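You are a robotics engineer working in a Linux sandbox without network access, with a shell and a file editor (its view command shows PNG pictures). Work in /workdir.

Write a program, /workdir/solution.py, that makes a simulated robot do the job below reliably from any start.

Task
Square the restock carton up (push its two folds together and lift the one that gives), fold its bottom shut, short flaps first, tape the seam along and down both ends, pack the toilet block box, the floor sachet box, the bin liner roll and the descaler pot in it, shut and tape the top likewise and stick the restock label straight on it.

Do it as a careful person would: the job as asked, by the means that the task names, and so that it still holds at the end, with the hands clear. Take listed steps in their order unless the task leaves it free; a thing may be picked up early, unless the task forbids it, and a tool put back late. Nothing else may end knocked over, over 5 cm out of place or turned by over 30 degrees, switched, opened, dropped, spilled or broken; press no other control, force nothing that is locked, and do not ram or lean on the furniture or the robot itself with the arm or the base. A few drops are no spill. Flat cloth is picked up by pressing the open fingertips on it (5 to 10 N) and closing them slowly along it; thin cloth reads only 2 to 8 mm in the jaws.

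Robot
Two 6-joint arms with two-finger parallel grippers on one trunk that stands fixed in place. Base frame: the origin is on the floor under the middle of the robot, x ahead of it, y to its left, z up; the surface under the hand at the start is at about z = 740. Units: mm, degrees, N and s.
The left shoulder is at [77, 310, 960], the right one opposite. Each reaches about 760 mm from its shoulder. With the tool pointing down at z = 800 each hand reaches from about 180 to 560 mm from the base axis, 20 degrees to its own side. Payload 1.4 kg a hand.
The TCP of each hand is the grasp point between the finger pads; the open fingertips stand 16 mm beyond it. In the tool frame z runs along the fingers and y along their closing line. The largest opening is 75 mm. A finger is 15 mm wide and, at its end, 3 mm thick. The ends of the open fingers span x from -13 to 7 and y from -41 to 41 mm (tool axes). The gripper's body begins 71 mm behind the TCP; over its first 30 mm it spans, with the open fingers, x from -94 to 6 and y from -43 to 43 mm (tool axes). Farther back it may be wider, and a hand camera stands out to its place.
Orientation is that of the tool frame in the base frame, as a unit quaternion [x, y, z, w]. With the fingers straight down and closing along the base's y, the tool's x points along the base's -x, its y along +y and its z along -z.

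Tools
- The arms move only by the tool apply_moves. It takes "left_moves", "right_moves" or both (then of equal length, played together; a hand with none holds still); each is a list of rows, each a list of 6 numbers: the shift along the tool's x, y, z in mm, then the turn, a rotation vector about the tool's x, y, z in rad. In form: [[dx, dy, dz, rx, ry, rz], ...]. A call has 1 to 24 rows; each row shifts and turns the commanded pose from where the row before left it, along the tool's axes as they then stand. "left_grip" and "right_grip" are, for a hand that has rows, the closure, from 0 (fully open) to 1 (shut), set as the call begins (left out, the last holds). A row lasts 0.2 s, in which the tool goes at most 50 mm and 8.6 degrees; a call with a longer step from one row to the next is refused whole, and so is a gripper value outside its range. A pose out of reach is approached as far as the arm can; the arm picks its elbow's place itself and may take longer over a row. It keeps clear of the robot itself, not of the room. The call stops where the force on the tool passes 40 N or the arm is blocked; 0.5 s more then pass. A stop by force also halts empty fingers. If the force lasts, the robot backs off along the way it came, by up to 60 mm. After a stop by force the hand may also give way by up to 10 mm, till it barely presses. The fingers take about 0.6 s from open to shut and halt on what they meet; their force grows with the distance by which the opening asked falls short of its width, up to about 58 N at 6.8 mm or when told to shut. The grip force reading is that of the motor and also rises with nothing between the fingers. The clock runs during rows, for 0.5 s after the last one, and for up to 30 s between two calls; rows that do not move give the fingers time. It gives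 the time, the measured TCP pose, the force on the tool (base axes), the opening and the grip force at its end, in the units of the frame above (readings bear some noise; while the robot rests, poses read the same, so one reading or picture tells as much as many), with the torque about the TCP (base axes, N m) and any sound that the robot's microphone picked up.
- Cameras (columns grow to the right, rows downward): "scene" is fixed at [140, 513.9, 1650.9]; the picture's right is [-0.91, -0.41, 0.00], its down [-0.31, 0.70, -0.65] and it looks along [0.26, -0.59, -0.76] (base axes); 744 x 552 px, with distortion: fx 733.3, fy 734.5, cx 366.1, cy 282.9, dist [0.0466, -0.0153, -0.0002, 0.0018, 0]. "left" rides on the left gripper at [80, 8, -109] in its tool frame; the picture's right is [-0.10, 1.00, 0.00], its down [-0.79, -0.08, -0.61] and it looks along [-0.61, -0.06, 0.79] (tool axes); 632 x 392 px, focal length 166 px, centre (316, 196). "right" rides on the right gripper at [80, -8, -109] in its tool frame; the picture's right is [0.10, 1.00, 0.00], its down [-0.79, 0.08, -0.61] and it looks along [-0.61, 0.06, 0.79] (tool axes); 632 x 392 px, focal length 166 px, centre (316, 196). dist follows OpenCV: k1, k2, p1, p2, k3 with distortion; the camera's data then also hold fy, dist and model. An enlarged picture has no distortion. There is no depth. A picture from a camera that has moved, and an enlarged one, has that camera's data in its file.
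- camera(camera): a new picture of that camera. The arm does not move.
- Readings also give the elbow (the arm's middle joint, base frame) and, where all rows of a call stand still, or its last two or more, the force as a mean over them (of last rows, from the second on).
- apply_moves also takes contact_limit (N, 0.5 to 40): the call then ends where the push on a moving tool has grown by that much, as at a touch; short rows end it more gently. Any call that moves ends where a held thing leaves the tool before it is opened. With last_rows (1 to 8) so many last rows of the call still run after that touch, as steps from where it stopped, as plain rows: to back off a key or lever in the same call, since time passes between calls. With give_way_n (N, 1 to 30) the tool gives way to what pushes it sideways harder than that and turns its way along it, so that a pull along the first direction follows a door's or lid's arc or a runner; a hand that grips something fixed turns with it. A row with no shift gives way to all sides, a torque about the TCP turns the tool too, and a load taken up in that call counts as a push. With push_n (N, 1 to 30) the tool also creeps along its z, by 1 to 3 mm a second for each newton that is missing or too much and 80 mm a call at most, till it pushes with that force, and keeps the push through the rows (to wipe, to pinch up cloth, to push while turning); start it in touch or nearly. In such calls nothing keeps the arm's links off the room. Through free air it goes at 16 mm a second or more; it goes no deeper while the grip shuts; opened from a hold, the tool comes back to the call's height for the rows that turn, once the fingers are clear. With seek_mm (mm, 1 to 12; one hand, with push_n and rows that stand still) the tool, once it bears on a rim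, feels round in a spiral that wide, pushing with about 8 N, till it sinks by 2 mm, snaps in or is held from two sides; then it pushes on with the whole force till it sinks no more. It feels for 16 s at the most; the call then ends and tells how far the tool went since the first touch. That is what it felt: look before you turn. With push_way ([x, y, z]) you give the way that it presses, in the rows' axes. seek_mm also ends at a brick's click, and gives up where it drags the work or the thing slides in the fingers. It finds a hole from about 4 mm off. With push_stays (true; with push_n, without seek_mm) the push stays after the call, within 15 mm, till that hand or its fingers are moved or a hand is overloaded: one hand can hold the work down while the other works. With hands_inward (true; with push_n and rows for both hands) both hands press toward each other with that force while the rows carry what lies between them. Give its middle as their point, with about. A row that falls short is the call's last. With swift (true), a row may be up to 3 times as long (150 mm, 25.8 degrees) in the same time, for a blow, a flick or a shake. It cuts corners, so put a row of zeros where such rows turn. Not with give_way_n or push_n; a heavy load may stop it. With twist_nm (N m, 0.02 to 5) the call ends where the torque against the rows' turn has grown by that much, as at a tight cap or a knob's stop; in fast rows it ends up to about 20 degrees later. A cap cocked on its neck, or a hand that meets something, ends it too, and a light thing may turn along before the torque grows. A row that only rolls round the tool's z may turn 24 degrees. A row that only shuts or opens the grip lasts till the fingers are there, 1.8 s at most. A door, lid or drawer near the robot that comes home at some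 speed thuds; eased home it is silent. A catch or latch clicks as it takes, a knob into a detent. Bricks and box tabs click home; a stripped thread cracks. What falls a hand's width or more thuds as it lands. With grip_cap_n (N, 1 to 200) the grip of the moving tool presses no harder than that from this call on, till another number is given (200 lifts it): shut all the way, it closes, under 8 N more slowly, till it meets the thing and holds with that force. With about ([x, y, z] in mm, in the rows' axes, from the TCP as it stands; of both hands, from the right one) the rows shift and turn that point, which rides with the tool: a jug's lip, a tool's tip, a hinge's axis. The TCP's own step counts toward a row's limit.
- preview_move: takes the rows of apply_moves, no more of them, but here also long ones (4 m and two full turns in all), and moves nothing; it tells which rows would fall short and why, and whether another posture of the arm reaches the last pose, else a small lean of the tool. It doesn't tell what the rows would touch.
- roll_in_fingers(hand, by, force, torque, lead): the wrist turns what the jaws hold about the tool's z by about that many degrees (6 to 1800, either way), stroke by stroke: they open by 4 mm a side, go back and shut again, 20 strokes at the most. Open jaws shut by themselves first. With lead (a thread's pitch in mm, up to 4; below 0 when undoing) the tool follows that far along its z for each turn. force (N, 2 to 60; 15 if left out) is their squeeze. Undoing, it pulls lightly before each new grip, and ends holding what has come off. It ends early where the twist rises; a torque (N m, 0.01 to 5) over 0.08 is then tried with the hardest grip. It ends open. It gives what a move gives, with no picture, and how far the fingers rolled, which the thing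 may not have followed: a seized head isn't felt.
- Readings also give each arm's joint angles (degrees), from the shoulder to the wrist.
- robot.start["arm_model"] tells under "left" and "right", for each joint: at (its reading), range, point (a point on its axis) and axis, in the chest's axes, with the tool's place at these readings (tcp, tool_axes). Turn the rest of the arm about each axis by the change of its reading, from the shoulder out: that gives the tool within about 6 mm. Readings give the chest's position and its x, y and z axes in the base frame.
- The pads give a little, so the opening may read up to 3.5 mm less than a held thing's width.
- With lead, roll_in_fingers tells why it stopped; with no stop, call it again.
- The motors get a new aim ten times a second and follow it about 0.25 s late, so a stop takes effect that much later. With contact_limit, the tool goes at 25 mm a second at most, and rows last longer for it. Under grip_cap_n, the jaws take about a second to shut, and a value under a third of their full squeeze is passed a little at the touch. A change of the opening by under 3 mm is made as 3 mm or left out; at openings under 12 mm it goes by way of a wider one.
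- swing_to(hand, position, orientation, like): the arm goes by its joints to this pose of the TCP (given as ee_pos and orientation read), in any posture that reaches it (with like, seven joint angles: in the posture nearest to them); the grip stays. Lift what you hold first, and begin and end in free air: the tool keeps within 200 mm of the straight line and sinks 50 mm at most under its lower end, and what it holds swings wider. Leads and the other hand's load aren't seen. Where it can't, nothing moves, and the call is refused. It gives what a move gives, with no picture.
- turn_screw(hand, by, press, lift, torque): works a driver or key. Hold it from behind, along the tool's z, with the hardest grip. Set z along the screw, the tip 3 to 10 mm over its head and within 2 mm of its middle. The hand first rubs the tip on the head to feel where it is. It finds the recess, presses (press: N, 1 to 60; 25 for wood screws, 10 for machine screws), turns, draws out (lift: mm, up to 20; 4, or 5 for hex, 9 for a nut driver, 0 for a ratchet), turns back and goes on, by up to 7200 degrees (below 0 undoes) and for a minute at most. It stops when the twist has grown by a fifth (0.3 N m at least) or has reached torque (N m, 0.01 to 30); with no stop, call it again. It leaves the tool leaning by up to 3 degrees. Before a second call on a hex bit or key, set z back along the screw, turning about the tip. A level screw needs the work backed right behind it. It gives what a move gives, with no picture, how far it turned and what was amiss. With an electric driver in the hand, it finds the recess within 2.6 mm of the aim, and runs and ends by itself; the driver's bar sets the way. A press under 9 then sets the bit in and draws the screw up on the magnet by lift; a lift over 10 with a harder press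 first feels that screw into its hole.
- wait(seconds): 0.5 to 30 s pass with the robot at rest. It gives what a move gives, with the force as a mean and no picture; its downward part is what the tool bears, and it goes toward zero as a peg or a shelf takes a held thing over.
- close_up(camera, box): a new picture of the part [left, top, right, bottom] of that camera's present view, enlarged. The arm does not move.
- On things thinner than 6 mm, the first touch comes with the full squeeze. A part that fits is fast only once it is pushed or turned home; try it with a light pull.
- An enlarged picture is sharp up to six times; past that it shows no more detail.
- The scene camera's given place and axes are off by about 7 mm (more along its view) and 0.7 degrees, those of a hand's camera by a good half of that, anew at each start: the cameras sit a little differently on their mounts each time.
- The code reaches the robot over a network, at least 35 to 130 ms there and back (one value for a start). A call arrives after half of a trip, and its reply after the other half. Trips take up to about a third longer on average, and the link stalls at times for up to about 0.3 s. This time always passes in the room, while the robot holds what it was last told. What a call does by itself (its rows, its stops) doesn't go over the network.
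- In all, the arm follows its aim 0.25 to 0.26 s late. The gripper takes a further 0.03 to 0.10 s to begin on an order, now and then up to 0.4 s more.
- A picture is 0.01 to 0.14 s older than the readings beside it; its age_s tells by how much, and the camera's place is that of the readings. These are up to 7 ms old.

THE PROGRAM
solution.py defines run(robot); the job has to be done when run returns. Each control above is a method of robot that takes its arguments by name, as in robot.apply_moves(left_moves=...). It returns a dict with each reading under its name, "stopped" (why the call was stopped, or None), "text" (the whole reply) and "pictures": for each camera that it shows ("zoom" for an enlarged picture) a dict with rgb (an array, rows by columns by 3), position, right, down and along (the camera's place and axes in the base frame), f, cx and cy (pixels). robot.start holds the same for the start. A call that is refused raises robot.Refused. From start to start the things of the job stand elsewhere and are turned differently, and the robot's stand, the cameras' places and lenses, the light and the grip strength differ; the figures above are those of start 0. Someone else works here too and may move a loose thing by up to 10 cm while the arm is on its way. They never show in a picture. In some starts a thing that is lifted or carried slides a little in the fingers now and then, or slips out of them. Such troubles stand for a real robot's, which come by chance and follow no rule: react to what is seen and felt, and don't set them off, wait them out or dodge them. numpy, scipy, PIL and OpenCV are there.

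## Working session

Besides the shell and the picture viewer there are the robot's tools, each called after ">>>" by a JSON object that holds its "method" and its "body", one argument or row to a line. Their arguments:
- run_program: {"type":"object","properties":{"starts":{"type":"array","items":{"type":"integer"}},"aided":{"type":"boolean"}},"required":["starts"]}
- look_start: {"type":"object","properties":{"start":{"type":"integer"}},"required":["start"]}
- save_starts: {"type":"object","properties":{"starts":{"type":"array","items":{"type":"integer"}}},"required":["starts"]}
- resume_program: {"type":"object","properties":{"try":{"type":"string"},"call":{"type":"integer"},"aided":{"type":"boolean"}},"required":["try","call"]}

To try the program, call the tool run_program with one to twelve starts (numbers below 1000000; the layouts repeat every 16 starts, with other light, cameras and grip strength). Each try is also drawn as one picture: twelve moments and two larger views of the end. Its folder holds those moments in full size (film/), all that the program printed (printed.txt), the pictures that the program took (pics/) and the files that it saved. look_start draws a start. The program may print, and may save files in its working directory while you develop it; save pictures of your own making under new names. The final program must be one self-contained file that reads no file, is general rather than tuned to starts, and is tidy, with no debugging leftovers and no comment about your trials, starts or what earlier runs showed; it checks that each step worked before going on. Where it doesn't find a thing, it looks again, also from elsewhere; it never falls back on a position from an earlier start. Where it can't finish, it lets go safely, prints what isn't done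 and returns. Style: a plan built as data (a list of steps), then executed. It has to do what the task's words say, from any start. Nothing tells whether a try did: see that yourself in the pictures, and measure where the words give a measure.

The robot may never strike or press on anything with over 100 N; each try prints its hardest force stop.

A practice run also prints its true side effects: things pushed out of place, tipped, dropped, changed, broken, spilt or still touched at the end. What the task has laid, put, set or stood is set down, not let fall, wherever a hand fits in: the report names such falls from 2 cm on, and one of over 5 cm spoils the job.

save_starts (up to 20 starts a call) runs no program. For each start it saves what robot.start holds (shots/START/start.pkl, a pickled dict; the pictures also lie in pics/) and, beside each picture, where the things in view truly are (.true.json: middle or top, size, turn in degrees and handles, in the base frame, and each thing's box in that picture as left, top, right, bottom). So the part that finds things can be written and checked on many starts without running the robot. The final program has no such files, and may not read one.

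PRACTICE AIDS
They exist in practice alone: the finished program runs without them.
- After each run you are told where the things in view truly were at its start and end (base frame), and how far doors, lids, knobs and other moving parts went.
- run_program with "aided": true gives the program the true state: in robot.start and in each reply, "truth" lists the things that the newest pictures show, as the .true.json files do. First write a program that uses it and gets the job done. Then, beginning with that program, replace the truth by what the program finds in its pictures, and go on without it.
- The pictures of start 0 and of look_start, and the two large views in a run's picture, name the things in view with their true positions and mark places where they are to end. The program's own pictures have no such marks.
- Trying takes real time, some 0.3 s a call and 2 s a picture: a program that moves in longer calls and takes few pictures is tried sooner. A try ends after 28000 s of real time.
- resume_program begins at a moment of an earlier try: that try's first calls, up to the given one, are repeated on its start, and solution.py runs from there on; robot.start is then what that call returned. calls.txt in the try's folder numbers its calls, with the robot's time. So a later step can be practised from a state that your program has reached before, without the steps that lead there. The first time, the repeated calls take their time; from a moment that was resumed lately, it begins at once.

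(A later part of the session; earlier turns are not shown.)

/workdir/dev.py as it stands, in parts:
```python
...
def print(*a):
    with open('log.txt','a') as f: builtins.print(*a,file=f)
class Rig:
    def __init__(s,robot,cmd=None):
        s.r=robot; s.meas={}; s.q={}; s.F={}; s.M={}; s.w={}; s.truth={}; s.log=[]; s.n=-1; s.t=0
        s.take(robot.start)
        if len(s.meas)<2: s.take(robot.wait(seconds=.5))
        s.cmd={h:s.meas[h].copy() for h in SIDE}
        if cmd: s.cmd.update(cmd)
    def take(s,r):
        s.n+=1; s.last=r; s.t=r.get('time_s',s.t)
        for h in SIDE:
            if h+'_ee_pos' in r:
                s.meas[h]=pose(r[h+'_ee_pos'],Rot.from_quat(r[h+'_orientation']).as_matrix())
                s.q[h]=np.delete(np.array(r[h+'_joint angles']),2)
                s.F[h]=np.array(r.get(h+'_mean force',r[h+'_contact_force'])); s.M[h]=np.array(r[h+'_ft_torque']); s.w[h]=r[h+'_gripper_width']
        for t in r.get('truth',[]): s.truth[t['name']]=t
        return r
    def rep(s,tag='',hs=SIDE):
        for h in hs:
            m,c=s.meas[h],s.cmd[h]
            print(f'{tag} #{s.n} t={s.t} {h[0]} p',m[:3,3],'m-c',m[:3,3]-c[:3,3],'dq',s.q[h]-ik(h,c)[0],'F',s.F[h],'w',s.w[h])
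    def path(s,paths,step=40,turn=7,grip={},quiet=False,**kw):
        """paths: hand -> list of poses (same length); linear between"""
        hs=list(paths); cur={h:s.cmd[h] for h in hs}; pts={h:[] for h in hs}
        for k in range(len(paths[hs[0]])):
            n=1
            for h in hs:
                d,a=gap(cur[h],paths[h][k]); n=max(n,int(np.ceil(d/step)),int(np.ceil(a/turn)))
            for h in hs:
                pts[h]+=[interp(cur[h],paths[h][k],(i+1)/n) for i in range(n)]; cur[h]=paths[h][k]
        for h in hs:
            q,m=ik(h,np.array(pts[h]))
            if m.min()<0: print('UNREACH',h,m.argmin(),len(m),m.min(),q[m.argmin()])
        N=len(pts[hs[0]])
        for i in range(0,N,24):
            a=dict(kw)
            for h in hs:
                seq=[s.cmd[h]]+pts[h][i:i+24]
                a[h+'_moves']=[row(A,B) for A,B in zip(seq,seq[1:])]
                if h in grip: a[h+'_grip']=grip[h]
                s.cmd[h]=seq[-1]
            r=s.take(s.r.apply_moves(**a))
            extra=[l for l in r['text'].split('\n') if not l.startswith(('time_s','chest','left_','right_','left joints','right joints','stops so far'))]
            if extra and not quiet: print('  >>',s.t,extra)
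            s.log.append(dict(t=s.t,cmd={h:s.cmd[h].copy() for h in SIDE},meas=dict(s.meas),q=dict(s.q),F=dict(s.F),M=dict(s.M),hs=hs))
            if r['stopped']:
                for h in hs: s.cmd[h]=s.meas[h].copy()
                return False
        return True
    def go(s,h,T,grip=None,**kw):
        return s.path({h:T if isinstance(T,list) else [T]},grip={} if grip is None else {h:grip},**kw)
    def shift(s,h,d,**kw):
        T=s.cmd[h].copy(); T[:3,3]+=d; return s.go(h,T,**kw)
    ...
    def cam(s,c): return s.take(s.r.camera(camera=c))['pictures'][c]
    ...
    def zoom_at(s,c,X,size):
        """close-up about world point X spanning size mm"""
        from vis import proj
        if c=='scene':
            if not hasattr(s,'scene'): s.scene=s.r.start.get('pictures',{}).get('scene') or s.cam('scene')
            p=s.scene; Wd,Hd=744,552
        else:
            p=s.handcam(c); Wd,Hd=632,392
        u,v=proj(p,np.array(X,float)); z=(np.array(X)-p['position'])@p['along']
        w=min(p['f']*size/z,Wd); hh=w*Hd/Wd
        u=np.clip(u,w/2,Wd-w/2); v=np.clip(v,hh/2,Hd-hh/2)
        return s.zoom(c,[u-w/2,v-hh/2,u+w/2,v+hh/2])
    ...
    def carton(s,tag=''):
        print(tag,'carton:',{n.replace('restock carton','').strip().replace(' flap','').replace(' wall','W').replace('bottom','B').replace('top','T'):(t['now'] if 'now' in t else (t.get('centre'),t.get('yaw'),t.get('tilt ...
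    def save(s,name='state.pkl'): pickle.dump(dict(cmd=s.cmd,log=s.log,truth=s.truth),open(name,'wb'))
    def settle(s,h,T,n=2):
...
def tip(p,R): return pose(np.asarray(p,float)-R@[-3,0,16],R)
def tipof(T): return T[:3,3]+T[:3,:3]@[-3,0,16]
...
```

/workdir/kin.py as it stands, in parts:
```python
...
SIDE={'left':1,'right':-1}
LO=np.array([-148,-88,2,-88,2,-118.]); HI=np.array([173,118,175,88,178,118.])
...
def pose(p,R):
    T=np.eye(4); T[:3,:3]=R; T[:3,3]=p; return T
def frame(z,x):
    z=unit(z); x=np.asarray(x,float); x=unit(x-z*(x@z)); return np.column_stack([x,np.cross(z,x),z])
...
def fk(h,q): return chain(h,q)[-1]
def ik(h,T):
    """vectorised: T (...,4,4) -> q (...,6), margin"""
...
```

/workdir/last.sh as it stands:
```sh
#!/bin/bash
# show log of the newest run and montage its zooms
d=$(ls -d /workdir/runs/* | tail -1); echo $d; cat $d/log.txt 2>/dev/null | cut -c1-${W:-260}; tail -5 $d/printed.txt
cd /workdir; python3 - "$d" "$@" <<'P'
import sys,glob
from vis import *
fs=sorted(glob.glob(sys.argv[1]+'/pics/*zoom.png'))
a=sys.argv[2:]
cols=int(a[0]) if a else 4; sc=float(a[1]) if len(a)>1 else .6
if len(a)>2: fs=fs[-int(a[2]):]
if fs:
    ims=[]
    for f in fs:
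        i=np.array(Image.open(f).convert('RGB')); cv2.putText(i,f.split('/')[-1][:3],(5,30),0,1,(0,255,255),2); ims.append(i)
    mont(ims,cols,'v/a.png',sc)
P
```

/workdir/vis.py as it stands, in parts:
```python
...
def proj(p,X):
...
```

```bash
cd /workdir; cat > ba.py <<'E'
from sfm import *
def ba(camfun,p0,sig,obs,X,iters=25,verbose=False):
    """camfun(p)->(R (K,3,3), c (K,3)); prior p~N(p0,sig)"""
    k=obs[:,0].astype(int); j=obs[:,1].astype(int); p=p0.copy(); X=X.copy(); X0=X.copy(); N=len(X); P=len(p)
    for it in range(iters):
        R,c=camfun(p); K=len(R); G=np.zeros((K,6,P))
        for i in range(P):
            d=p.copy(); e=sig[i]*1e-3; d[i]+=e; R2,c2=camfun(d)
            D=R2@R.transpose(0,2,1); G[:,:3,i]=(c2-c)/e; G[:,3:,i]=np.stack([D[:,2,1]-D[:,1,2],D[:,0,2]-D[:,2,0],D[:,1,0]-D[:,0,1]],-1)/2/e
        V=X[j]-c[k]; Y=np.einsum('nji,nj->ni',R[k],V); z=np.maximum(Y[:,2],30)
        r=(Y[:,:2]/z[:,None]-obs[:,2:4])*obs[:,4:5]
        A=np.zeros((len(r),2,3)); A[:,0,0]=A[:,1,1]=1; A[:,:,2]=-Y[:,:2]/z[:,None]; A*=(obs[:,4]/z)[:,None,None]
        JX=A@R[k].transpose(0,2,1); JC=np.concatenate([-JX,np.cross(JX,V[:,None,:])],-1)
        e=np.linalg.norm(r,axis=1); s=max(.7,40*.6**it); w=1/(1+(e/s)**2)/max(s,.7)**2
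        U=np.zeros((K,6,6)); np.add.at(U,k,w[:,None,None]*JC.transpose(0,2,1)@JC)
        Vv=np.tile(np.eye(3)/150**2,(N,1,1)); np.add.at(Vv,j,w[:,None,None]*JX.transpose(0,2,1)@JX)
        W=np.zeros((N,K,6,3)); np.add.at(W,(j,k),w[:,None,None]*JC.transpose(0,2,1)@JX)
        gc=np.zeros((K,6)); np.add.at(gc,k,w[:,None]*np.einsum('nij,ni->nj',JC,r))
        gx=(X-X0)/150**2*0; np.add.at(gx,j,w[:,None]*np.einsum('nij,ni->nj',JX,r))
        Vi=np.linalg.inv(Vv); W=W.reshape(N,6*K,3); WV=W@Vi
        S=-WV.transpose(1,0,2).reshape(6*K,-1)@W.transpose(1,0,2).reshape(6*K,-1).T
        for a in range(K): S[6*a:6*a+6,6*a:6*a+6]+=U[a]
        g=gc.ravel()-np.einsum('nij,nj->i',WV,gx); G=G.reshape(6*K,P)
        H=G.T@S@G+np.diag(1/sig**2)
        dp=-np.linalg.solve(H,G.T@g+(p-p0)/sig**2); p+=dp
        X-=np.einsum('nij,nj->ni',Vi,gx+np.einsum('nij,i->nj',W,G@dp))
    print('median err',np.median(e).round(3),'inl',(e<1.5).mean().round(3))
    return p,X,S,e,np.sqrt(np.diag(np.linalg.inv(H)))
if __name__=='__main__':
  for s in sys.argv[1:]:
    D,obs,X=pickle.load(open(f'runs/{s}/tracks.pkl','rb'))
    R0=np.array([d[3] for d in D]); c0=np.array([d[4] for d in D]); K=len(D)
    def cf(p): p=p.reshape(K,6); return Rot.from_rotvec(p[:,3:]).as_matrix()@R0,c0+p[:,:3]
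    p,X,S,e,sd=ba(cf,np.zeros(6*K),np.tile([15,15,15,.08,.08,.08],K),obs,X)
    R,c=cf(p); pickle.dump((R,c,X,S,sd),open(f'runs/{s}/free.pkl','wb'))
    for i in list(range(0,K,3)):
        if D[i][1] is None: continue
        Rt=D[i][2][:3,:3]; w=Rot.from_matrix(R[i]@R0[i].T).as_rotvec(); tcp=c[i]+R[i]@R0[i].T@(D[i][2][:3,3]-c0[i])
        print(i,D[i][0][0],D[i][1].round(),'dTCP',(tcp-D[i][2][:3,3]).round(1),'rot tool',np.degrees(Rt.T@w).round(1),'world',np.degrees(w).round(1))
E
python3 ba.py 006_start0 006_start16
```

```text
median err 0.557 inl 0.668
6 l [ -2.  40.  69.  62. 100. -10.] dTCP [-8.7 -6.8 -8.9] rot tool [3.3 3.4 2.8] world [-2.4  4.3 -2.5]
9 l [  7.  23.  77.  75.  78. -67.] dTCP [-5.4 -7.1 -5.8] rot tool [ 3.7 -1.   1.5] world [-1.9  2.8 -2.3]
12 l [ 44.  34.  72.  78. 114. -39.] dTCP [ 1.5 -1.8 -7.7] rot tool [5.1 0.5 3.4] world [ 0.5  6.  -1.4]
15 l [ 15.  15. 109.  28. 107. -18.] dTCP [-7.  -4.9 -9.8] rot tool [3.2 3.2 3.4] world [ 0.5  4.9 -2.8]
18 l [13. 28. 92. 59. 70. 13.] dTCP [-0.3 -3.3 -1.5] rot tool [2.1 2.7 1.2] world [-2.2  2.2 -1.9]
21 l [ 46.  19. 106.   4. 121. -40.] dTCP [  4.5   2.3 -14.9] rot tool [3.7 2.4 4.3] world [ 4.5  3.8 -2. ]
24 l [ -2.   4.  99.  70. 100.  11.] dTCP [ -4.  -10.4  -3.8] rot tool [1.9 4.1 2.8] world [-2.4  4.  -2.5]
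27 l [ 40.   2. 105.  50.  92. -11.] dTCP [ 0.  -3.4 -4.6] rot tool [3.  2.7 2.2] world [ 1.   3.5 -2.9]
30 l [ 38.  18.  89.  32. 116. -47.] dTCP [  2.4   2.  -16.1] rot tool [4.3 1.7 3.8] world [ 3.3  4.5 -2.3]
33 r [44. 44. 31. 83. 77. 33.] dTCP [-8.   4.7  6.5] rot tool [-2.5 -3.2 -4.1] world [ 2.8 -4.   3. ]
36 r [32. 19. 99. 36. 91. 63.] dTCP [-7.6  6.9 12.4] rot tool [-4.  -1.6 -3.2] world [ 1.3 -4.2  3.1]
39 r [ 44.  24.  82.  62.  96. -39.] dTCP [-3.3 11.3  8.8] rot tool [ 2.4 -4.2 -2.9] world [ 3.1 -3.2  3.5]
42 r [ 41.  -7. 119.  39.  80. -30.] dTCP [-0.4  3.7 17. ] rot tool [ 1.2 -4.2 -3.6] world [ 2.8 -4.   3. ]
45 r [ 21.  16.  95.  79. 124. -16.] dTCP [ 8.1 10.8  2.3] rot tool [ 1.6 -4.9 -0.7] world [ 1.8 -3.5  3.4]
48 r [24. 54. 30. 79. 62. 37.] dTCP [-0.4  5.2 19.4] rot tool [-3.8 -5.3 -7. ] world [ 2.7 -8.6  2.9]
51 r [ 24.  17.  78.  67. 103.  64.] dTCP [-1.3 12.2 10.7] rot tool [-4.2 -1.7 -2.7] world [ 0.8 -3.8  3.6]
54 r [ -2.  -7. 122.  23. 116. -46.] dTCP [ 4.8  5.9 17.2] rot tool [ 2.5 -4.2 -1.4] world [-1.4 -3.6  3.3]
median err 0.554 inl 0.681
6 l [ -2.  40.  69.  62. 100.  -9.] dTCP [-11.5 -11.   -5.8] rot tool [3.8 2.9 3.4] world [-2.9  3.9 -3.2]
9 l [  6.  23.  76.  75.  78. -66.] dTCP [-1.8 -7.1 -5.5] rot tool [ 3.9 -1.5  2.2] world [-2.3  2.8 -3.1]
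12 l [ 44.  34.  72.  78. 114. -39.] dTCP [ 3.6 -1.6 -1.7] rot tool [ 4.8 -0.1  3.9] world [ 0.1  5.8 -2.1]
15 l [ 16.  15. 109.  28. 107. -18.] dTCP [-9.2 -6.3 -8.1] rot tool [3.8 2.2 3.7] world [-0.2  4.5 -3.7]
18 l [13. 28. 92. 59. 70. 13.] dTCP [-7.2 -6.8  1.1] rot tool [2.4 2.8 1.9] world [-2.5  2.1 -2.6]
21 l [ 46.  19. 106.   5. 121. -40.] dTCP [  4.    2.1 -11.7] rot tool [4.1 1.1 4.4] world [ 3.8  3.7 -3.1]
24 l [ -2.   4.  99.  70. 100.  11.] dTCP [ -8.9 -14.2  -1.5] rot tool [2.5 3.6 3.5] world [-2.8  3.6 -3.3]
27 l [ 40.   3. 105.  50.  92. -11.] dTCP [-1.9 -1.2 -5. ] rot tool [3.4 2.1 2.9] world [ 0.5  3.2 -3.7]
30 l [ 38.  17.  90.  32. 116. -47.] dTCP [  2.8   1.  -11.9] rot tool [4.4 0.6 4.1] world [ 2.7  4.3 -3.2]
33 r [44. 44. 32. 83. 77. 33.] dTCP [-3.5  7.2  3.9] rot tool [-2.  -3.1 -3.7] world [ 2.3 -3.9  2.6]
36 r [32. 19. 99. 36. 90. 63.] dTCP [-1.2  4.  11.2] rot tool [-3.7 -1.7 -2.7] world [ 1.3 -4.   2.6]
39 r [ 43.  24.  81.  62.  96. -39.] dTCP [-3.4 10.2  4.5] rot tool [ 2.6 -3.  -2.3] world [ 2.  -3.2  2.6]
42 r [ 41.  -7. 119.  39.  80. -29.] dTCP [-1.2  7.  14.1] rot tool [ 2.  -3.3 -3.2] world [ 1.9 -4.2  2.2]
45 r [ 21.  16.  95.  79. 123. -16.] dTCP [ 4.5  5.5 -2.6] rot tool [ 1.5 -3.6 -0. ] world [ 1.1 -3.   2.2]
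48 r [24. 56. 27. 81. 62. 37.] dTCP [ 4.5  6.4 26.5] rot tool [-4.7 -7.4 -8.2] world [  3.3 -11.2   2.8]
51 r [ 24.  17.  78.  67. 103.  64.] dTCP [3.1 6.5 8.7] rot tool [-3.9 -1.6 -2.2] world [ 0.8 -3.6  3. ]
54 r [ -3.  -7. 122.  22. 116. -46.] dTCP [ 2.4  0.1 15.4] rot tool [ 3.  -2.6 -1. ] world [-2.1 -3.1  1.8]
```

```bash
cd /workdir; cat > fit1.py <<'E'
from ba import *
def fkv(h,q,geo=None):
    """vectorised true fk; returns R,p and joint axes/points"""
    s=SIDE[h]; n=len(q); R=np.tile(np.eye(3),(n,1,1)); p=np.tile([60,300.*s,960],(n,1)); ax=[];pt=[]
    ang=np.radians(np.stack([-s*q[:,0],q[:,1],q[:,2]-A2,q[:,3]+A2,s*(q[:,4]-90),-s*q[:,5]],1))
    axes=np.array([[0,0,1],[0,1,0],[0,1,0],[0,1,0],[-1,0,0],[0,0,1.]]); offs=np.array([[20,0,0],[0,0,L1],[0,0,L2],[0,0,L3],[0,0,0],[OX,0,L4]])
    for i in range(6):
        if geo is not None: R=R@Rot.from_rotvec(np.radians(geo[i,3:])).as_matrix()
        ax.append(R@axes[i]); pt.append(p)
        R=R@Rot.from_rotvec(ang[:,i:i+1]*axes[i]).as_matrix(); p=p+R@(offs[i]+(0 if geo is None else geo[i,:3]))
    return R,p,np.stack(ax,1),np.stack(pt,1)
def gtorque(h,q):
    R,p,ax,pt=fkv(h,q); ms=[(1.2,(pt[:,1]+pt[:,2])/2,1),(.9,(pt[:,2]+pt[:,3])/2,2),(.45,pt[:,4],3),(.9,pt[:,4]+R[:,:,2]*70,5)]
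    return np.stack([sum(m*9.81*np.cross((c-pt[:,i])/1000,-UP)[:,None,:]@ax[:,i,:,None] for m,c,k in ms if k>=i)[:,0,0] for i in range(6)],1)
if __name__=='__main__':
  for s in sys.argv[1:]:
    D,obs,X=pickle.load(open(f'runs/{s}/tracks.pkl','rb')); Rf,cf,Xf,S,sd=pickle.load(open(f'runs/{s}/free.pkl','rb')); sd=sd.reshape(-1,6)
    idx={h:[i for i,d in enumerate(D) if d[0]==h and (obs[:,0]==i).sum()>200] for h in SIDE}
    for model in ['o','oc','ocg','ocgb','ocgs','ocgG','ocgbsG']:
        def res(p,out=False):
            o=[]; Rw=Rot.from_rotvec(np.radians(p[3:6])).as_matrix(); pr=[p[:3]/50,p[3:6]/5,p[6:7]/5]
            for n,h in enumerate(SIDE):
                a=p[7+n*72:7+(n+1)*72]; I=idx[h]; q=np.array([D[i][1] for i in I]); qc=np.array([D[i][5] for i in I]); t=gtorque(h,q)
                R0,p0,_,_=fkv(h,q); Rc=np.array([D[i][3] for i in I]); cc=np.array([D[i][4] for i in I])
                Rm=Rot.from_matrix(R0.transpose(0,2,1)@Rc).mean().as_matrix(); cm=np.einsum('nji,nj->ni',R0,cc-p0).mean(0)
                qq=q+a[:6]+('g' in model)*a[12:18]*t+('b' in model)*a[18:24]*np.tanh(t/.1)+('s' in model)*a[24:30]*(q-q.mean(0))/57.3+('s' in model)*a[30:36]*np.tanh((qc-q)/.2)
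                R1,p1,_,_=fkv(h,qq,a[36:].reshape(6,6)*('G' in model)); c=('c' in model)*a[6:12]
                Rp=Rw@R1@Rot.from_rotvec(np.radians(c[3:])).as_matrix()@Rm; cp=((p1+R1@(cm+c[:3]))-[400,0,800])@Rw.T*(1+p[6]/100)+[400,0,800]+p[:3]
                o.append(np.hstack([cp-cf[I],np.degrees(Rot.from_matrix(Rp@Rf[I].transpose(0,2,1)).as_rotvec())]))
                pr.append(a/np.r_[[5]*6,[4]*3,[.5]*3,[1]*6,[1]*6,[2]*6,[.5]*6,[3,3,3,1,1,1]*6])
            if out: return np.vstack(o)
            return np.r_[(np.vstack(o)/[1,1,1,.15,.15,.15]).ravel(),np.concatenate(pr)]
        r=least_squares(res,np.zeros(7+144),loss='soft_l1',f_scale=2,max_nfev=15); e=res(r.x,True)
        print(s,model,'med',np.median(abs(e),0),'rms',np.sqrt((e**2).mean(0)),'world',r.x[:7])
        if model in('ocg','ocgb','ocgs'):
            for n in range(2): a=r.x[7+n*72:]; print('    off',a[:6],'cam',a[6:12],'g',a[12:18],*(['b',a[18:24]] if 'b' in model else ['s',a[24:36]] if 's' in model else []))
E
time python3 fit1.py 006_start0 006_start16
```

```text
006_start0 o med [1.51 1.49 1.03 0.18 0.14 0.17] rms [2.13 2.44 2.09 0.3  0.56 0.24] world [ -8.43 -19.59   6.31  -0.32   0.81  -1.13  -1.64]
006_start0 oc med [0.39 0.43 0.41 0.17 0.09 0.13] rms [0.6  0.74 1.32 0.29 0.55 0.17] world [ -5.44 -19.21   1.29  -0.32   0.76  -1.04  -1.16]
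006_start0 ocg med [0.34 0.46 0.4  0.06 0.06 0.14] rms [0.57 0.72 1.35 0.26 0.52 0.17] world [ -5.3  -19.43   1.43  -0.38   0.74  -1.05  -1.19]
    off [-3.49  0.23  0.18  1.83 -2.19 -4.51] cam [-2.27 -2.28 -2.79  0.1  -0.03  0.11] g [-0.    0.04  0.04  0.38  1.01 -0.  ]
    off [ 2.94  0.17 -0.44 -5.1   0.24 -1.66] cam [ 4.08 -0.29 -8.87 -0.01 -0.42 -0.01] g [ 0.    0.02  0.02  0.34 -0.95  0.  ]
006_start0 ocgb med [0.38 0.47 0.35 0.04 0.06 0.14] rms [0.55 0.72 1.36 0.25 0.52 0.16] world [ -5.35 -19.37   1.3   -0.35   0.76  -1.05  -1.19]
    off [-3.51  0.19  0.36  1.69 -2.19 -4.52] cam [-2.31 -2.31 -2.81  0.1  -0.04  0.11] g [-0.    0.04  0.01  0.29 -0.41 -0.  ] b [0.   0.01 0.02 0.17 0.31 0.  ]
    off [ 2.96  0.14 -0.28 -4.9   0.28 -1.66] cam [ 4.08 -0.24 -8.98 -0.02 -0.4  -0.02] g [ 0.    0.02 -0.01  0.38 -0.07 -0.  ] b [ 0.    0.01 -0.02 -0.23 -0.21  0.  ]
006_start0 ocgs med [0.7  0.75 0.62 0.07 0.11 0.07] rms [1.12 1.09 1.43 0.26 0.53 0.12] world [ -4.59 -10.95   0.78  -0.11   0.59  -0.24  -1.09]
    off [-2.52  1.11 -0.47  2.18 -2.35 -3.36] cam [-2.98 -0.06 -1.52  0.16 -0.1   0.95] g [-0.    0.04 -0.08  0.61  0.42 -0.  ] s [-0.25 -0.15  0.27  0.22 -0.23  0.08 -0.21 -0.01  0.03  0.05 -0.06 -0.08]
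    off [ 2.38 -1.44  0.43 -4.1   0.51 -1.75] cam [ 3.59 -1.42 -5.96 -0.08 -0.43  0.14] g [-0.    0.06  0.05 -0.21 -0.16 -0.  ] s [ 0.44 -0.25 -0.55 -0.98 -0.2  -0.08 -0.23  0.   -0.02  0.05 -0.1  -0.04]
006_start0 ocgG med [0.35 0.45 0.34 0.06 0.04 0.11] rms [0.5  0.7  1.28 0.25 0.52 0.15] world [ -4.86 -20.11   1.89  -0.53   0.68  -0.98  -1.21]
006_start0 ocgbsG med [0.21 0.28 0.41 0.04 0.05 0.04] rms [0.42 0.43 1.   0.22 0.48 0.06] world [ -5.73 -20.06   0.63  -0.29   0.66  -1.07  -1.07]
006_start16 o med [0.95 1.28 1.11 0.18 0.13 0.17] rms [1.65 2.09 2.21 0.43 1.   0.19] world [ -8.34 -22.65   7.95  -0.39   0.58  -1.88  -1.35]
006_start16 oc med [0.38 0.51 0.37 0.15 0.08 0.12] rms [0.55 0.73 1.79 0.4  0.99 0.16] world [ -8.31 -25.01   3.8   -0.43   0.62  -2.16  -1.23]
006_start16 ocg med [0.29 0.39 0.41 0.06 0.06 0.14] rms [0.5  0.7  1.84 0.39 0.97 0.16] world [ -8.1  -25.23   4.15  -0.48   0.59  -2.16  -1.26]
    off [-3.48  0.11 -0.1   1.92 -2.2  -4.19] cam [ 5.4   0.9  -2.21  0.36 -0.28  0.02] g [0.   0.05 0.12 0.21 0.91 0.  ]
    off [ 2.95  0.29 -0.38 -5.07  0.27 -2.03] cam [-1.88  1.9  -1.67 -0.02  0.28 -0.08] g [-0.    0.02 -0.    0.24 -0.83  0.  ]
006_start16 ocgb med [0.32 0.43 0.41 0.06 0.06 0.13] rms [0.48 0.69 1.82 0.38 0.97 0.15] world [ -8.15 -25.15   4.02  -0.46   0.62  -2.15  -1.25]
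    off [-3.49  0.07  0.01  1.81 -2.18 -4.21] cam [ 5.37  0.87 -2.21  0.35 -0.29  0.02] g [-0.    0.05  0.1   0.14 -0.57  0.  ] b [0.   0.   0.   0.13 0.32 0.  ]
    off [ 2.97  0.23 -0.37 -5.1   0.31 -2.02] cam [-1.9   1.88 -1.67 -0.03  0.29 -0.08] g [-0.    0.02  0.01  0.21  0.46 -0.  ] b [ 0.    0.01 -0.01  0.05 -0.29  0.  ]
006_start16 ocgs med [0.2  0.31 0.34 0.04 0.06 0.05] rms [0.4  0.48 1.55 0.37 0.92 0.09] world [ -8.45 -25.27   4.31  -0.45   0.55  -2.17  -1.14]
    off [-3.51  0.89 -0.36  1.93 -2.22 -4.17] cam [ 5.63  0.99 -2.23  0.37 -0.31  0.02] g [-0.   -0.03  0.13  0.21  0.5   0.  ] s [ 0.09  0.77  0.25  0.07 -0.08 -0.08 -0.19 -0.07 -0.04 -0.01 -0.07 -0.02]
    off [ 3.01 -2.42  1.26 -5.17  0.27 -2.04] cam [-2.13  2.   -1.94 -0.01  0.28 -0.08] g [ 0.    0.41 -0.35  0.34 -0.01 -0.  ] s [-0.05 -2.6   0.1   0.03 -0.29 -0.07 -0.15  0.02 -0.05 -0.03 -0.07  0.02]
006_start16 ocgG med [0.23 0.31 0.33 0.06 0.07 0.11] rms [0.42 0.61 1.82 0.39 0.96 0.14] world [ -8.3  -25.56   3.78  -0.67   0.57  -2.07  -1.37]
006_start16 ocgbsG med [0.16 0.24 0.4  0.03 0.05 0.05] rms [0.29 0.38 1.37 0.34 0.9  0.07] world [ -8.78 -24.94   1.56  -0.37   0.55  -2.12  -1.24]
real	0m52.349s
user	1m11.472s
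sys	0m0.068s
```

```bash
cd /workdir; cat > chk.py <<'E'
from fit1 import *
OFF={'left':np.array([-3.5,.1,0,1.85,-2.2,-4.3]),'right':np.array([2.95,.25,-.4,-5.1,.27,-1.85])}
for s in range(16):
    st=pickle.load(open(f'shots/{s}/start.pkl','rb')); line=f'{s:2d}'
    for h in SIDE:
        th=[t for t in json.load(open(f'shots/{s}/pics/000_{h}.true.json'))['things'] if 'box' in t and 'size' in t and 'centre' in t and t['name'] in('toilet block box','floor sachet box','restock label','restock carton','label feeder','bin liner roll','descaler pot')]
        q=np.delete(st[h+'_joint angles'],2); p=st['pictures'][h]; T0=fk(h,q); T1=fk(h,q+OFF[h]); D=T1@np.linalg.inv(T0)
        def res(w,D=D):
            R=Rot.from_rotvec(np.radians(w)).as_matrix()@D[:3,:3]
            c=dict(p,position=D[:3,:3]@p['position']+D[:3,3],right=R@p['right'],down=R@p['down'],along=R@p['along']); o=[]
            for t in th:
                C=np.array([[a,b,d] for a in(-.5,.5) for b in(-.5,.5) for d in(-.5,.5)])*t['size']@rot(UP,t['yaw']).T+t['centre']
                uv=proj(c,C); b=np.r_[uv.min(0),uv.max(0)]
                if np.isfinite(b).all() and b[0]>0 and b[1]>0 and b[2]<631 and b[3]<391: e=b-t['box']; o+=[(e[0]+e[2])/2,(e[1]+e[3])/2]
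            return np.array(o)
        e=res(np.zeros(3))
        if len(e)>=4:
            r=least_squares(res,np.zeros(3),loss='soft_l1'); line+=f' | {h[0]} n{len(e)//2} med px {np.median(abs(e)):.1f} (raw {np.median(abs(res(np.zeros(3),np.eye(4)))):.1f}) rot {r.x.round(1)} -> {np.median(abs(r.fun)):.1f}'
    print(line)
E
python3 chk.py
```

```text
 0 | l n5 med px 5.5 (raw 6.9) rot [-1.4 -1.3 -1.9] -> 1.6 | r n4 med px 2.3 (raw 3.6) rot [ 0.5  0.7 -1.1] -> 0.9
 1 | l n6 med px 2.4 (raw 6.1) rot [-0.4  0.7  1.3] -> 1.3 | r n4 med px 22.5 (raw 8.8) rot [-4.2  7.1 -5.8] -> 0.2Traceback (most recent call last):
  File "/workdir/chk.py", line 18, in <module>
    r=least_squares(res,np.zeros(3),loss='soft_l1'); line+=f' | {h[0]} n{len(e)//2} med px {np.median(abs(e)):.1f} (raw {np.median(abs(res(np.zeros(3),np.eye(4)))):.1f}) rot {r.x.round(1)} -> {np.median(abs(r.fun)):.1f}'
    return func(*args, **kwargs)
    result = trf(vector_fun.fun, vector_fun.jac, x0, f0, J0, lb, ub, ftol, xtol,
                 gtol, max_nfev, x_scale, loss_function, tr_solver,
                 tr_options.copy(), verbose, callback=callback_wrapped)
    return trf_no_bounds(
        fun, jac, x0, f0, J0, ftol, xtol, gtol, max_nfev, x_scale,
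        loss_function, tr_solver, tr_options, verbose, callback=callback)
    cost_new = loss_function(f_new, cost_only=True)
    loss(z, rho, cost_only=cost_only)
    ~~~~^^^^^^^^^^^^^^^^^^^^^^^^^^^^^
    rho[0] = 2 * (t**0.5 - 1)
    ~~~^^^
ValueError: could not broadcast input array from shape (12,) into shape (14,)
```

```bash
cd /workdir
python3 - <<'E'
from fit1 import *
for s in ('006_start0','006_start16'):
    D,obs,X=pickle.load(open(f'runs/{s}/tracks.pkl','rb'))
    for h in SIDE:
        I=[i for i,d in enumerate(D) if d[0]==h]; q=np.array([D[i][1] for i in I]); qc=np.array([D[i][5] for i in I]); t=gtorque(h,q)[1:]
        d=np.diff(qc,axis=0); e=(q-qc)[1:]
        for j in range(6):
            ok=(abs(d[:,j])>4)&(abs(e).max(1)<4); A=np.c_[np.sign(d[ok,j]),np.sign(d[ok,j])*abs(t[ok,j]),np.ones(ok.sum()),t[ok,j]]
            c=np.linalg.lstsq(A,e[ok,j],rcond=None)[0]; print(s,h,j+1,c,'res',(e[ok,j]-A@c).std().round(2),'mean lag',np.mean(-e[ok,j]*np.sign(d[ok,j])).round(2),'t',t[:,j].min().round(1),t[:,j].max().round(1))
    print(D[48][1],D[48][5])
E
```

```text
006_start0 left 1 [-0.25  0.    0.01  0.  ] res 0.09 mean lag 0.25 t 0.0 0.0
006_start0 left 2 [-0.05 -0.09  0.24 -0.03] res 0.19 mean lag 0.72 t 4.6 9.4
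006_start0 left 3 [-0.13 -0.09 -1.4   0.3 ] res 0.25 mean lag 0.51 t 4.1 5.5
006_start0 left 4 [-0.3  -0.3   0.1  -0.07] res 0.28 mean lag 0.45 t -0.4 1.2
006_start0 left 5 [-0.33 -0.72 -0.14  0.25] res 0.13 mean lag 0.46 t -0.3 0.3
006_start0 left 6 [-0.36 -0.   -0.03 -0.  ] res 0.17 mean lag 0.36 t -0.0 0.0
006_start0 right 1 [-0.26  0.   -0.04  0.  ] res 0.09 mean lag 0.27 t 0.0 0.0
006_start0 right 2 [-0.82  0.02  0.16  0.01] res 0.28 mean lag 0.71 t 4.3 12.2
006_start0 right 3 [-3.76  0.67  0.91 -0.21] res 0.57 mean lag 0.39 t 4.2 5.8
006_start0 right 4 [-0.03 -0.51 -0.43  0.63] res 0.31 mean lag 0.53 t -0.3 1.3
006_start0 right 5 [-0.4  -1.88 -0.1   1.39] res 0.17 mean lag 0.48 t -0.3 0.3
006_start0 right 6 [-0.3  -0.   -0.11  0.  ] res 0.17 mean lag 0.31 t -0.0 0.0
[24.2 54.  30.  79.2 62.1 37.4] [24.42 53.54 30.32 78.92 61.37 37.84]
006_start16 left 1 [-0.26  0.   -0.02  0.  ] res 0.11 mean lag 0.26 t 0.0 0.0
006_start16 left 2 [ 0.33 -0.13  0.82 -0.09] res 0.17 mean lag 0.73 t 4.6 9.4
006_start16 left 3 [-1.29  0.16 -1.1   0.23] res 0.24 mean lag 0.45 t 4.1 5.5
006_start16 left 4 [-0.32 -0.13 -0.01  0.19] res 0.21 mean lag 0.45 t -0.4 1.2
006_start16 left 5 [-0.3  -0.33 -0.2   0.6 ] res 0.11 mean lag 0.41 t -0.3 0.3
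006_start16 left 6 [-0.46 -0.   -0.06  0.  ] res 0.18 mean lag 0.46 t -0.0 0.0
006_start16 right 1 [-0.25  0.   -0.09  0.  ] res 0.14 mean lag 0.27 t 0.0 0.0
006_start16 right 2 [-0.96  0.05 -0.47  0.11] res 0.75 mean lag 0.53 t 4.3 12.2
006_start16 right 3 [ 0.94 -0.26 -4.73  0.93] res 0.8 mean lag 0.34 t 4.2 5.8
006_start16 right 4 [-0.53  0.13  0.5  -0.66] res 0.63 mean lag 0.3 t -0.3 1.3
006_start16 right 5 [-0.38  0.19 -0.11 -0.88] res 0.14 mean lag 0.47 t -0.3 0.3
006_start16 right 6 [-0.31 -0.   -0.11 -0.  ] res 0.14 mean lag 0.32 t -0.0 0.0
[24.2 56.4 27.4 81.3 61.9 37.4] [24.42 53.54 30.32 78.92 61.37 37.84]
```

```bash
cd /workdir; python3 - <<'E'
s=open('dev.py').read()
s=s.replace("class Rig:","""OFF0={'left':np.array([-3.5,.1,0,1.85,-2.2,-4.3]),'right':np.array([2.95,.25,-.4,-5.1,.27,-1.85])}
FRIC=np.array([.26,.72,.5,.45,.45,.35])
class Rig:""")
s=s.replace("def __init__(s,robot,cmd=None):\n","def __init__(s,robot,prev=None,off=OFF0):\n        s.off=off; s.raw={}; s.lead={h:np.zeros(6) for h in SIDE}; s.hist={}\n")
s=s.replace("""        if cmd: s.cmd.update(cmd)
""","""        s.sent={h:s.raw[h].copy() for h in SIDE}
        if prev:
            d=pickle.load(open(prev[0]+'/state.pkl','rb')); s.scene=d['scene']; k=max(n for n in d['hist'] if n<=prev[1])
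            s.cmd,s.sent,s.lead=d['hist'][k]; s.n=prev[1]+s.n; s.hist={n:v for n,v in d['hist'].items() if n<=k}
        else: s.scene=robot.start['pictures']['scene']
    def mark(s): s.hist[s.n]=(dict(s.cmd),dict(s.sent),dict(s.lead)); s.save()
""")
s=s.replace("""                s.meas[h]=pose(r[h+'_ee_pos'],Rot.from_quat(r[h+'_orientation']).as_matrix())
                s.q[h]=np.delete(np.array(r[h+'_joint angles']),2)
""","""                s.raw[h]=pose(r[h+'_ee_pos'],Rot.from_quat(r[h+'_orientation']).as_matrix())
                s.q[h]=ik(h,s.raw[h])[0]+s.off[h]; s.meas[h]=fk(h,s.q[h])
""")
s=s.replace("""            if m.min()<0: print""","""            q=q-s.off[h]; m=np.minimum(m.clip(None,0)*(q[:,2]+s.off[h][2]<14),np.minimum(q-LO,HI-q).min(1)-.5)
            if m.min()<0: print""")
s=s.replace("""                seq=[s.cmd[h]]+pts[h][i:i+24]
""","""                seq=[s.sent[h]]; qp=ik(h,s.cmd[h])[0]
                for T in pts[h][i:i+24]:
                    q=ik(h,T)[0]; s.lead[h]=np.clip(s.lead[h]+2*(q-qp),-FRIC,FRIC); qp=q; s.cmd[h]=T
                    seq.append(fk(h,np.clip(q-s.off[h]+s.lead[h],LO+.3,HI-.3)))
""").replace("                s.cmd[h]=seq[-1]\n","                s.sent[h]=seq[-1]\n")
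s=s.replace("""                for h in hs: s.cmd[h]=s.meas[h].copy()
                return False
""","""                for h in hs: s.cmd[h]=s.meas[h].copy(); s.sent[h]=s.raw[h].copy(); s.lead[h]=np.zeros(6)
                s.mark(); return False
            s.mark()
""")
s=s.replace("step=40,turn=7","step=32,turn=6")
s=s.replace("dict(cmd=s.cmd,log=s.log,truth=s.truth)","dict(hist=s.hist,log=s.log,truth=s.truth,scene={k:v for k,v in s.scene.items() if k!='rgb'})")
s=s.replace("            if not hasattr(s,'scene'): s.scene=s.r.start.get('pictures',{}).get('scene') or s.cam('scene')\n","")
s=s.replace("""print(f'{tag} #{s.n} t={s.t} {h[0]} p',m[:3,3],'m-c',m[:3,3]-c[:3,3],'dq',s.q[h]-ik(h,c)[0],'F',s.F[h],'w',s.w[h])""","""print(f'{tag} #{s.n} {h[0]} tip',tipof(m).round(),'m-c',(tipof(m)-tipof(c)).round(),'F',s.F[h].round(),'w',s.w[h])""")
s=s.replace("""print(tag,'carton:',{""","""print(tag,'   ',*[f'{k}:{v}' for k,v in sorted({""").replace("""and 'inside' not in n})""","""and 'inside' not in n}.items())])""").replace("t['now'] if","int(t['now']) if").replace("(t.get('centre'),t.get('yaw'),t.get('tilt'))","[int(v) for v in (*t['centre'],t['yaw'],t['tilt'])]").replace(".replace(' flap','').replace(' wall','W').replace('bottom','B').replace('top','T')",".replace(' flap','').replace(' wall','W').replace(' bottom','B').replace(' top','T')")
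s=s.replace("        for t in r.get('truth',[]): s.truth[t['name']]=t\n","        if r.get('pictures'): s.truth={}\n        for t in r.get('truth',[]): s.truth[t['name']]=t\n")
open('dev.py','w').write(s)
E
cat > solution.py <<'E'
import sys; sys.path.insert(0,'/workdir')
from dev import *
def run(robot):
    g=Rig(robot); C=np.array([420,-170,820.])
    RL=frame([0.25,-.55,-.8],[-1,0,0]); RR=frame([0.1,.6,-.75],[-1,0,0])
    g.path({'left':[tip([400,20,900],RL),tip([420,5,770],RL)],'right':[tip([400,-450,900],RR),tip([420,-445,770],RR)]},grip={'left':1,'right':1})
    g.rep('pre')
    for h in SIDE:
        g.shift(h,[0,0,-60],contact_limit=6,step=10,quiet=True); g.rep('touch',[h])
    z={h:tipof(g.meas[h])[2] for h in SIDE}
    g.path({'left':[tip([420,-15,z['left']],RL)],'right':[tip([420,-420,z['right']+1],RR)]},step=8); g.rep('in')
    g.path({'right':[tip([420,-400,z['right']+2],RR)]},step=5); g.rep('in2'); g.zoom_at('scene',C,600); g.carton()
    for a0,a1 in ((2,20),(20,45),(45,70),(70,90),(90,110)):
        g.go('right',[tip([420,-255-148*np.cos(np.radians(a)),z['right']+148*np.sin(np.radians(a))],RR) for a in np.linspace(a0,a1,7)[1:]])
        g.rep(f'arc{a1}'); g.zoom_at('scene',C,600); g.carton()
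    g.shift('right',[0,-120,40],step=15);g.zoom_at('scene',C,600); g.carton()
    g.take(g.r.wait(seconds=5));g.zoom_at('scene',C,600); g.carton()
E
```

```text
(no output)
```

>>> {"method": "run_program", "body": {
  "starts": [0],
  "aided": true
}}

```text
start 0: the program ran to its end; ended at 28 s after 20 calls; force stops 0; side effects: restock carton is still touched; picture: runs/007_start0/film.png
truly, at the start (base frame, mm): restock carton middle [420.0, -135.0, 742.0], turned -90.0 degrees; toilet block box middle [415.0, 100.0, 760.0], turned 28.0 degrees; restock carton inside top [375.0, -135.0, 828.0], turned -90.0 degrees; floor sachet box middle [458.0, 237.0, 758.0], turned 58.0 degrees; bin liner roll middle [613.0, -26.0, 758.0], turned -118.0 degrees; descaler pot middle [323.0, 236.0, 760.0], turned -176.0 degrees; restock label middle [595.0, 115.0, 815.0], turned -90.0 degrees; restock carton back bottom flap middle [326.0, -305.0, 752.0], turned to 0.0 degrees (shut 90.0, open 0.0); red tape gun middle [449.0, -571.0, 769.0], turned 10.0 degrees; restock carton back wall middle [420.0, -305.0, 752.0], turned to 178.0 degrees (shut 90.0, open 0.0); restock carton back top flap middle [514.0, -305.0, 752.0], turned to 0.0 degrees (shut 90.0, open 0.0); restock carton front bottom flap middle [326.0, -135.0, 742.0], turned to 0.0 degrees (shut 90.0, open 0.0)
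truly, at the end (base frame, mm): restock carton middle [418.0, -146.0, 742.0], turned -89.0 degrees; toilet block box middle [415.0, 100.0, 760.0], turned 28.0 degrees; restock carton inside top [374.0, -146.0, 828.0], turned -89.0 degrees; floor sachet box middle [458.0, 237.0, 758.0], turned 58.0 degrees; bin liner roll middle [613.0, -26.0, 758.0], turned -118.0 degrees; descaler pot middle [323.0, 236.0, 760.0], turned -176.0 degrees; restock label middle [595.0, 115.0, 815.0], turned -90.0 degrees; restock carton left wall middle [418.0, -111.0, 749.0], turned to 2.0 degrees (shut 90.0, open 0.0); restock carton left bottom flap middle [328.0, -112.0, 749.0], turned to 0.0 degrees (shut 90.0, open 0.0); restock carton left top flap middle [508.0, -109.0, 749.0], turned to 0.0 degrees (shut 90.0, open 0.0); restock carton front bottom flap middle [325.0, -147.0, 742.0], turned to 0.0 degrees (shut 90.0, open 0.0); restock carton front top flap middle [512.0, -144.0, 742.0], turned to 0.0 degrees (shut 90.0, open 0.0); restock carton back wall middle [422.0, -316.0, 752.0], turned to 178.0 degrees (shut 90.0, open 0.0); restock carton back bottom flap middle [328.0, -317.0, 752.0], turned to 0.0 degrees (shut 90.0, open 0.0); restock carton back top flap middle [515.0, -314.0, 752.0], turned to 0.0 degrees (shut 90.0, open 0.0); label feeder middle [621.0, 115.0, 777.0], turned -90.0 degrees
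truly, parts that move: restock carton back bottom flap turns from 90 (shut) to 0 (open) degrees: 0 at the start, 0 to 0 on the way, 0 at the end; restock carton back wall turns from 90 (shut) to 0 (open) degrees: 178 at the start, 178 to 178 on the way, 178 at the end; restock carton back top flap turns from 90 (shut) to 0 (open) degrees: 0 at the start, 0 to 0 on the way, 0 at the end; restock carton front bottom flap turns from 90 (shut) to 0 (open) degrees: 0 at the start, 0 to 0 on the way, 0 at the end; restock carton left wall turns from 90 (shut) to 0 (open) degrees: 2 at the start, 2 to 2 on the way, 2 at the end; restock carton left bottom flap turns from 90 (shut) to 0 (open) degrees: 0 at the start, 0 to 0 on the way, 0 at the end; restock carton left top flap turns from 90 (shut) to 0 (open) degrees: 0 at the start, 0 to 0 on the way, 0 at the end; restock carton front top flap turns from 90 (shut) to 0 (open) degrees: 0 at the start, 0 to 0 on the way, 0 at the end
```

```bash
cd /workdir; ./last.sh 4 .55
```

```text
/workdir/runs/007_start0
UNREACH right 14 20 -10.605118169688126 [-39.3  49.9  57.3  98.1  55.5 -38.6]
pre #1 l tip [417.   6. 769.] m-c [-3.  1. -1.] F [-4.  3.  2.] w 0.0
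pre #1 r tip [ 419. -445.  769.] m-c [-1.  0. -1.] F [-0. -1.  2.] w 0.0
touch #2 l tip [418.   5. 745.] m-c [0. 0. 0.] F [ 1. -0. -1.] w 0.0
touch #3 r tip [ 418. -446.  759.] m-c [0. 0. 0.] F [ 1. -0. -0.] w 0.0
in #4 l tip [422.  -8. 745.] m-c [ 2.  7. -0.] F [-2.  5.  2.] w 0.0
in #4 r tip [ 420. -420.  761.] m-c [ 0. -0.  1.] F [ 5. -4. -2.] w 0.0
in2 #5 l tip [422.  -9. 745.] m-c [ 2.  6. -0.] F [-4.  4.  3.] w 0.0
in2 #5 r tip [ 420. -400.  762.] m-c [ 0. -0.  1.] F [ 4. -3. -1.] w 0.0
     :[419, -144, 742, -89, 0] backB:0 backT:0 backW:178 frontB:0 frontT:0 leftB:0 leftT:0 leftW:2
arc20 #7 l tip [422.  -9. 745.] m-c [ 2.  6. -0.] F [-3.  4.  3.] w 0.0
arc20 #7 r tip [ 420. -394.  812.] m-c [ 0. -0.  2.] F [ 0. -0. -1.] w 0.0
     :[419, -144, 742, -89, 0] backB:0 backT:0 backW:178 frontB:0 frontT:0 leftB:0 leftT:0 leftW:2
arc45 #9 l tip [422.  -9. 745.] m-c [ 2.  6. -0.] F [-3.  3.  2.] w 0.0
arc45 #9 r tip [ 419. -359.  865.] m-c [-1.  0.  1.] F [ 5. -4. -2.] w 0.0
     :[419, -145, 742, -89, 0] backB:0 backT:0 backW:178 frontB:0 frontT:0 leftB:0 leftT:0 leftW:2
arc70 #11 l tip [422.  -9. 745.] m-c [ 2.  6. -0.] F [-2.  4.  2.] w 0.0
arc70 #11 r tip [ 421. -306.  900.] m-c [ 1. -1.  1.] F [ 8. -6.  0.] w 0.0
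     :[419, -145, 742, -89, 0] backB:0 backT:0 backW:178 frontB:0 frontT:0 leftB:0 leftT:0 leftW:2
arc90 #13 l tip [422. -10. 745.] m-c [ 2.  5. -0.] F [-3.  4.  3.] w 0.0
arc90 #13 r tip [ 420. -256.  909.] m-c [-0. -1.  2.] F [ 5. -3.  0.] w 0.0
     :[419, -145, 742, -89, 0] backB:0 backT:0 backW:178 frontB:0 frontT:0 leftB:0 leftT:0 leftW:2
arc110 #15 l tip [422. -10. 745.] m-c [ 2.  5. -0.] F [-3.  4.  2.] w 0.0
arc110 #15 r tip [ 420. -204.  901.] m-c [-0.  0.  3.] F [-1.  0. -1.] w 0.0
     :[419, -145, 742, -89, 0] backB:0 backT:0 backW:178 frontB:0 frontT:0 leftB:0 leftT:0 leftW:2
     :[419, -145, 742, -89, 0] backB:0 backT:0 backW:178 frontB:0 frontT:0 leftB:0 leftT:0 leftW:2
     :[418, -146, 742, -89, 0] backB:0 backT:0 backW:178 frontB:0 frontT:0 leftB:0 leftT:0 leftW:2
```

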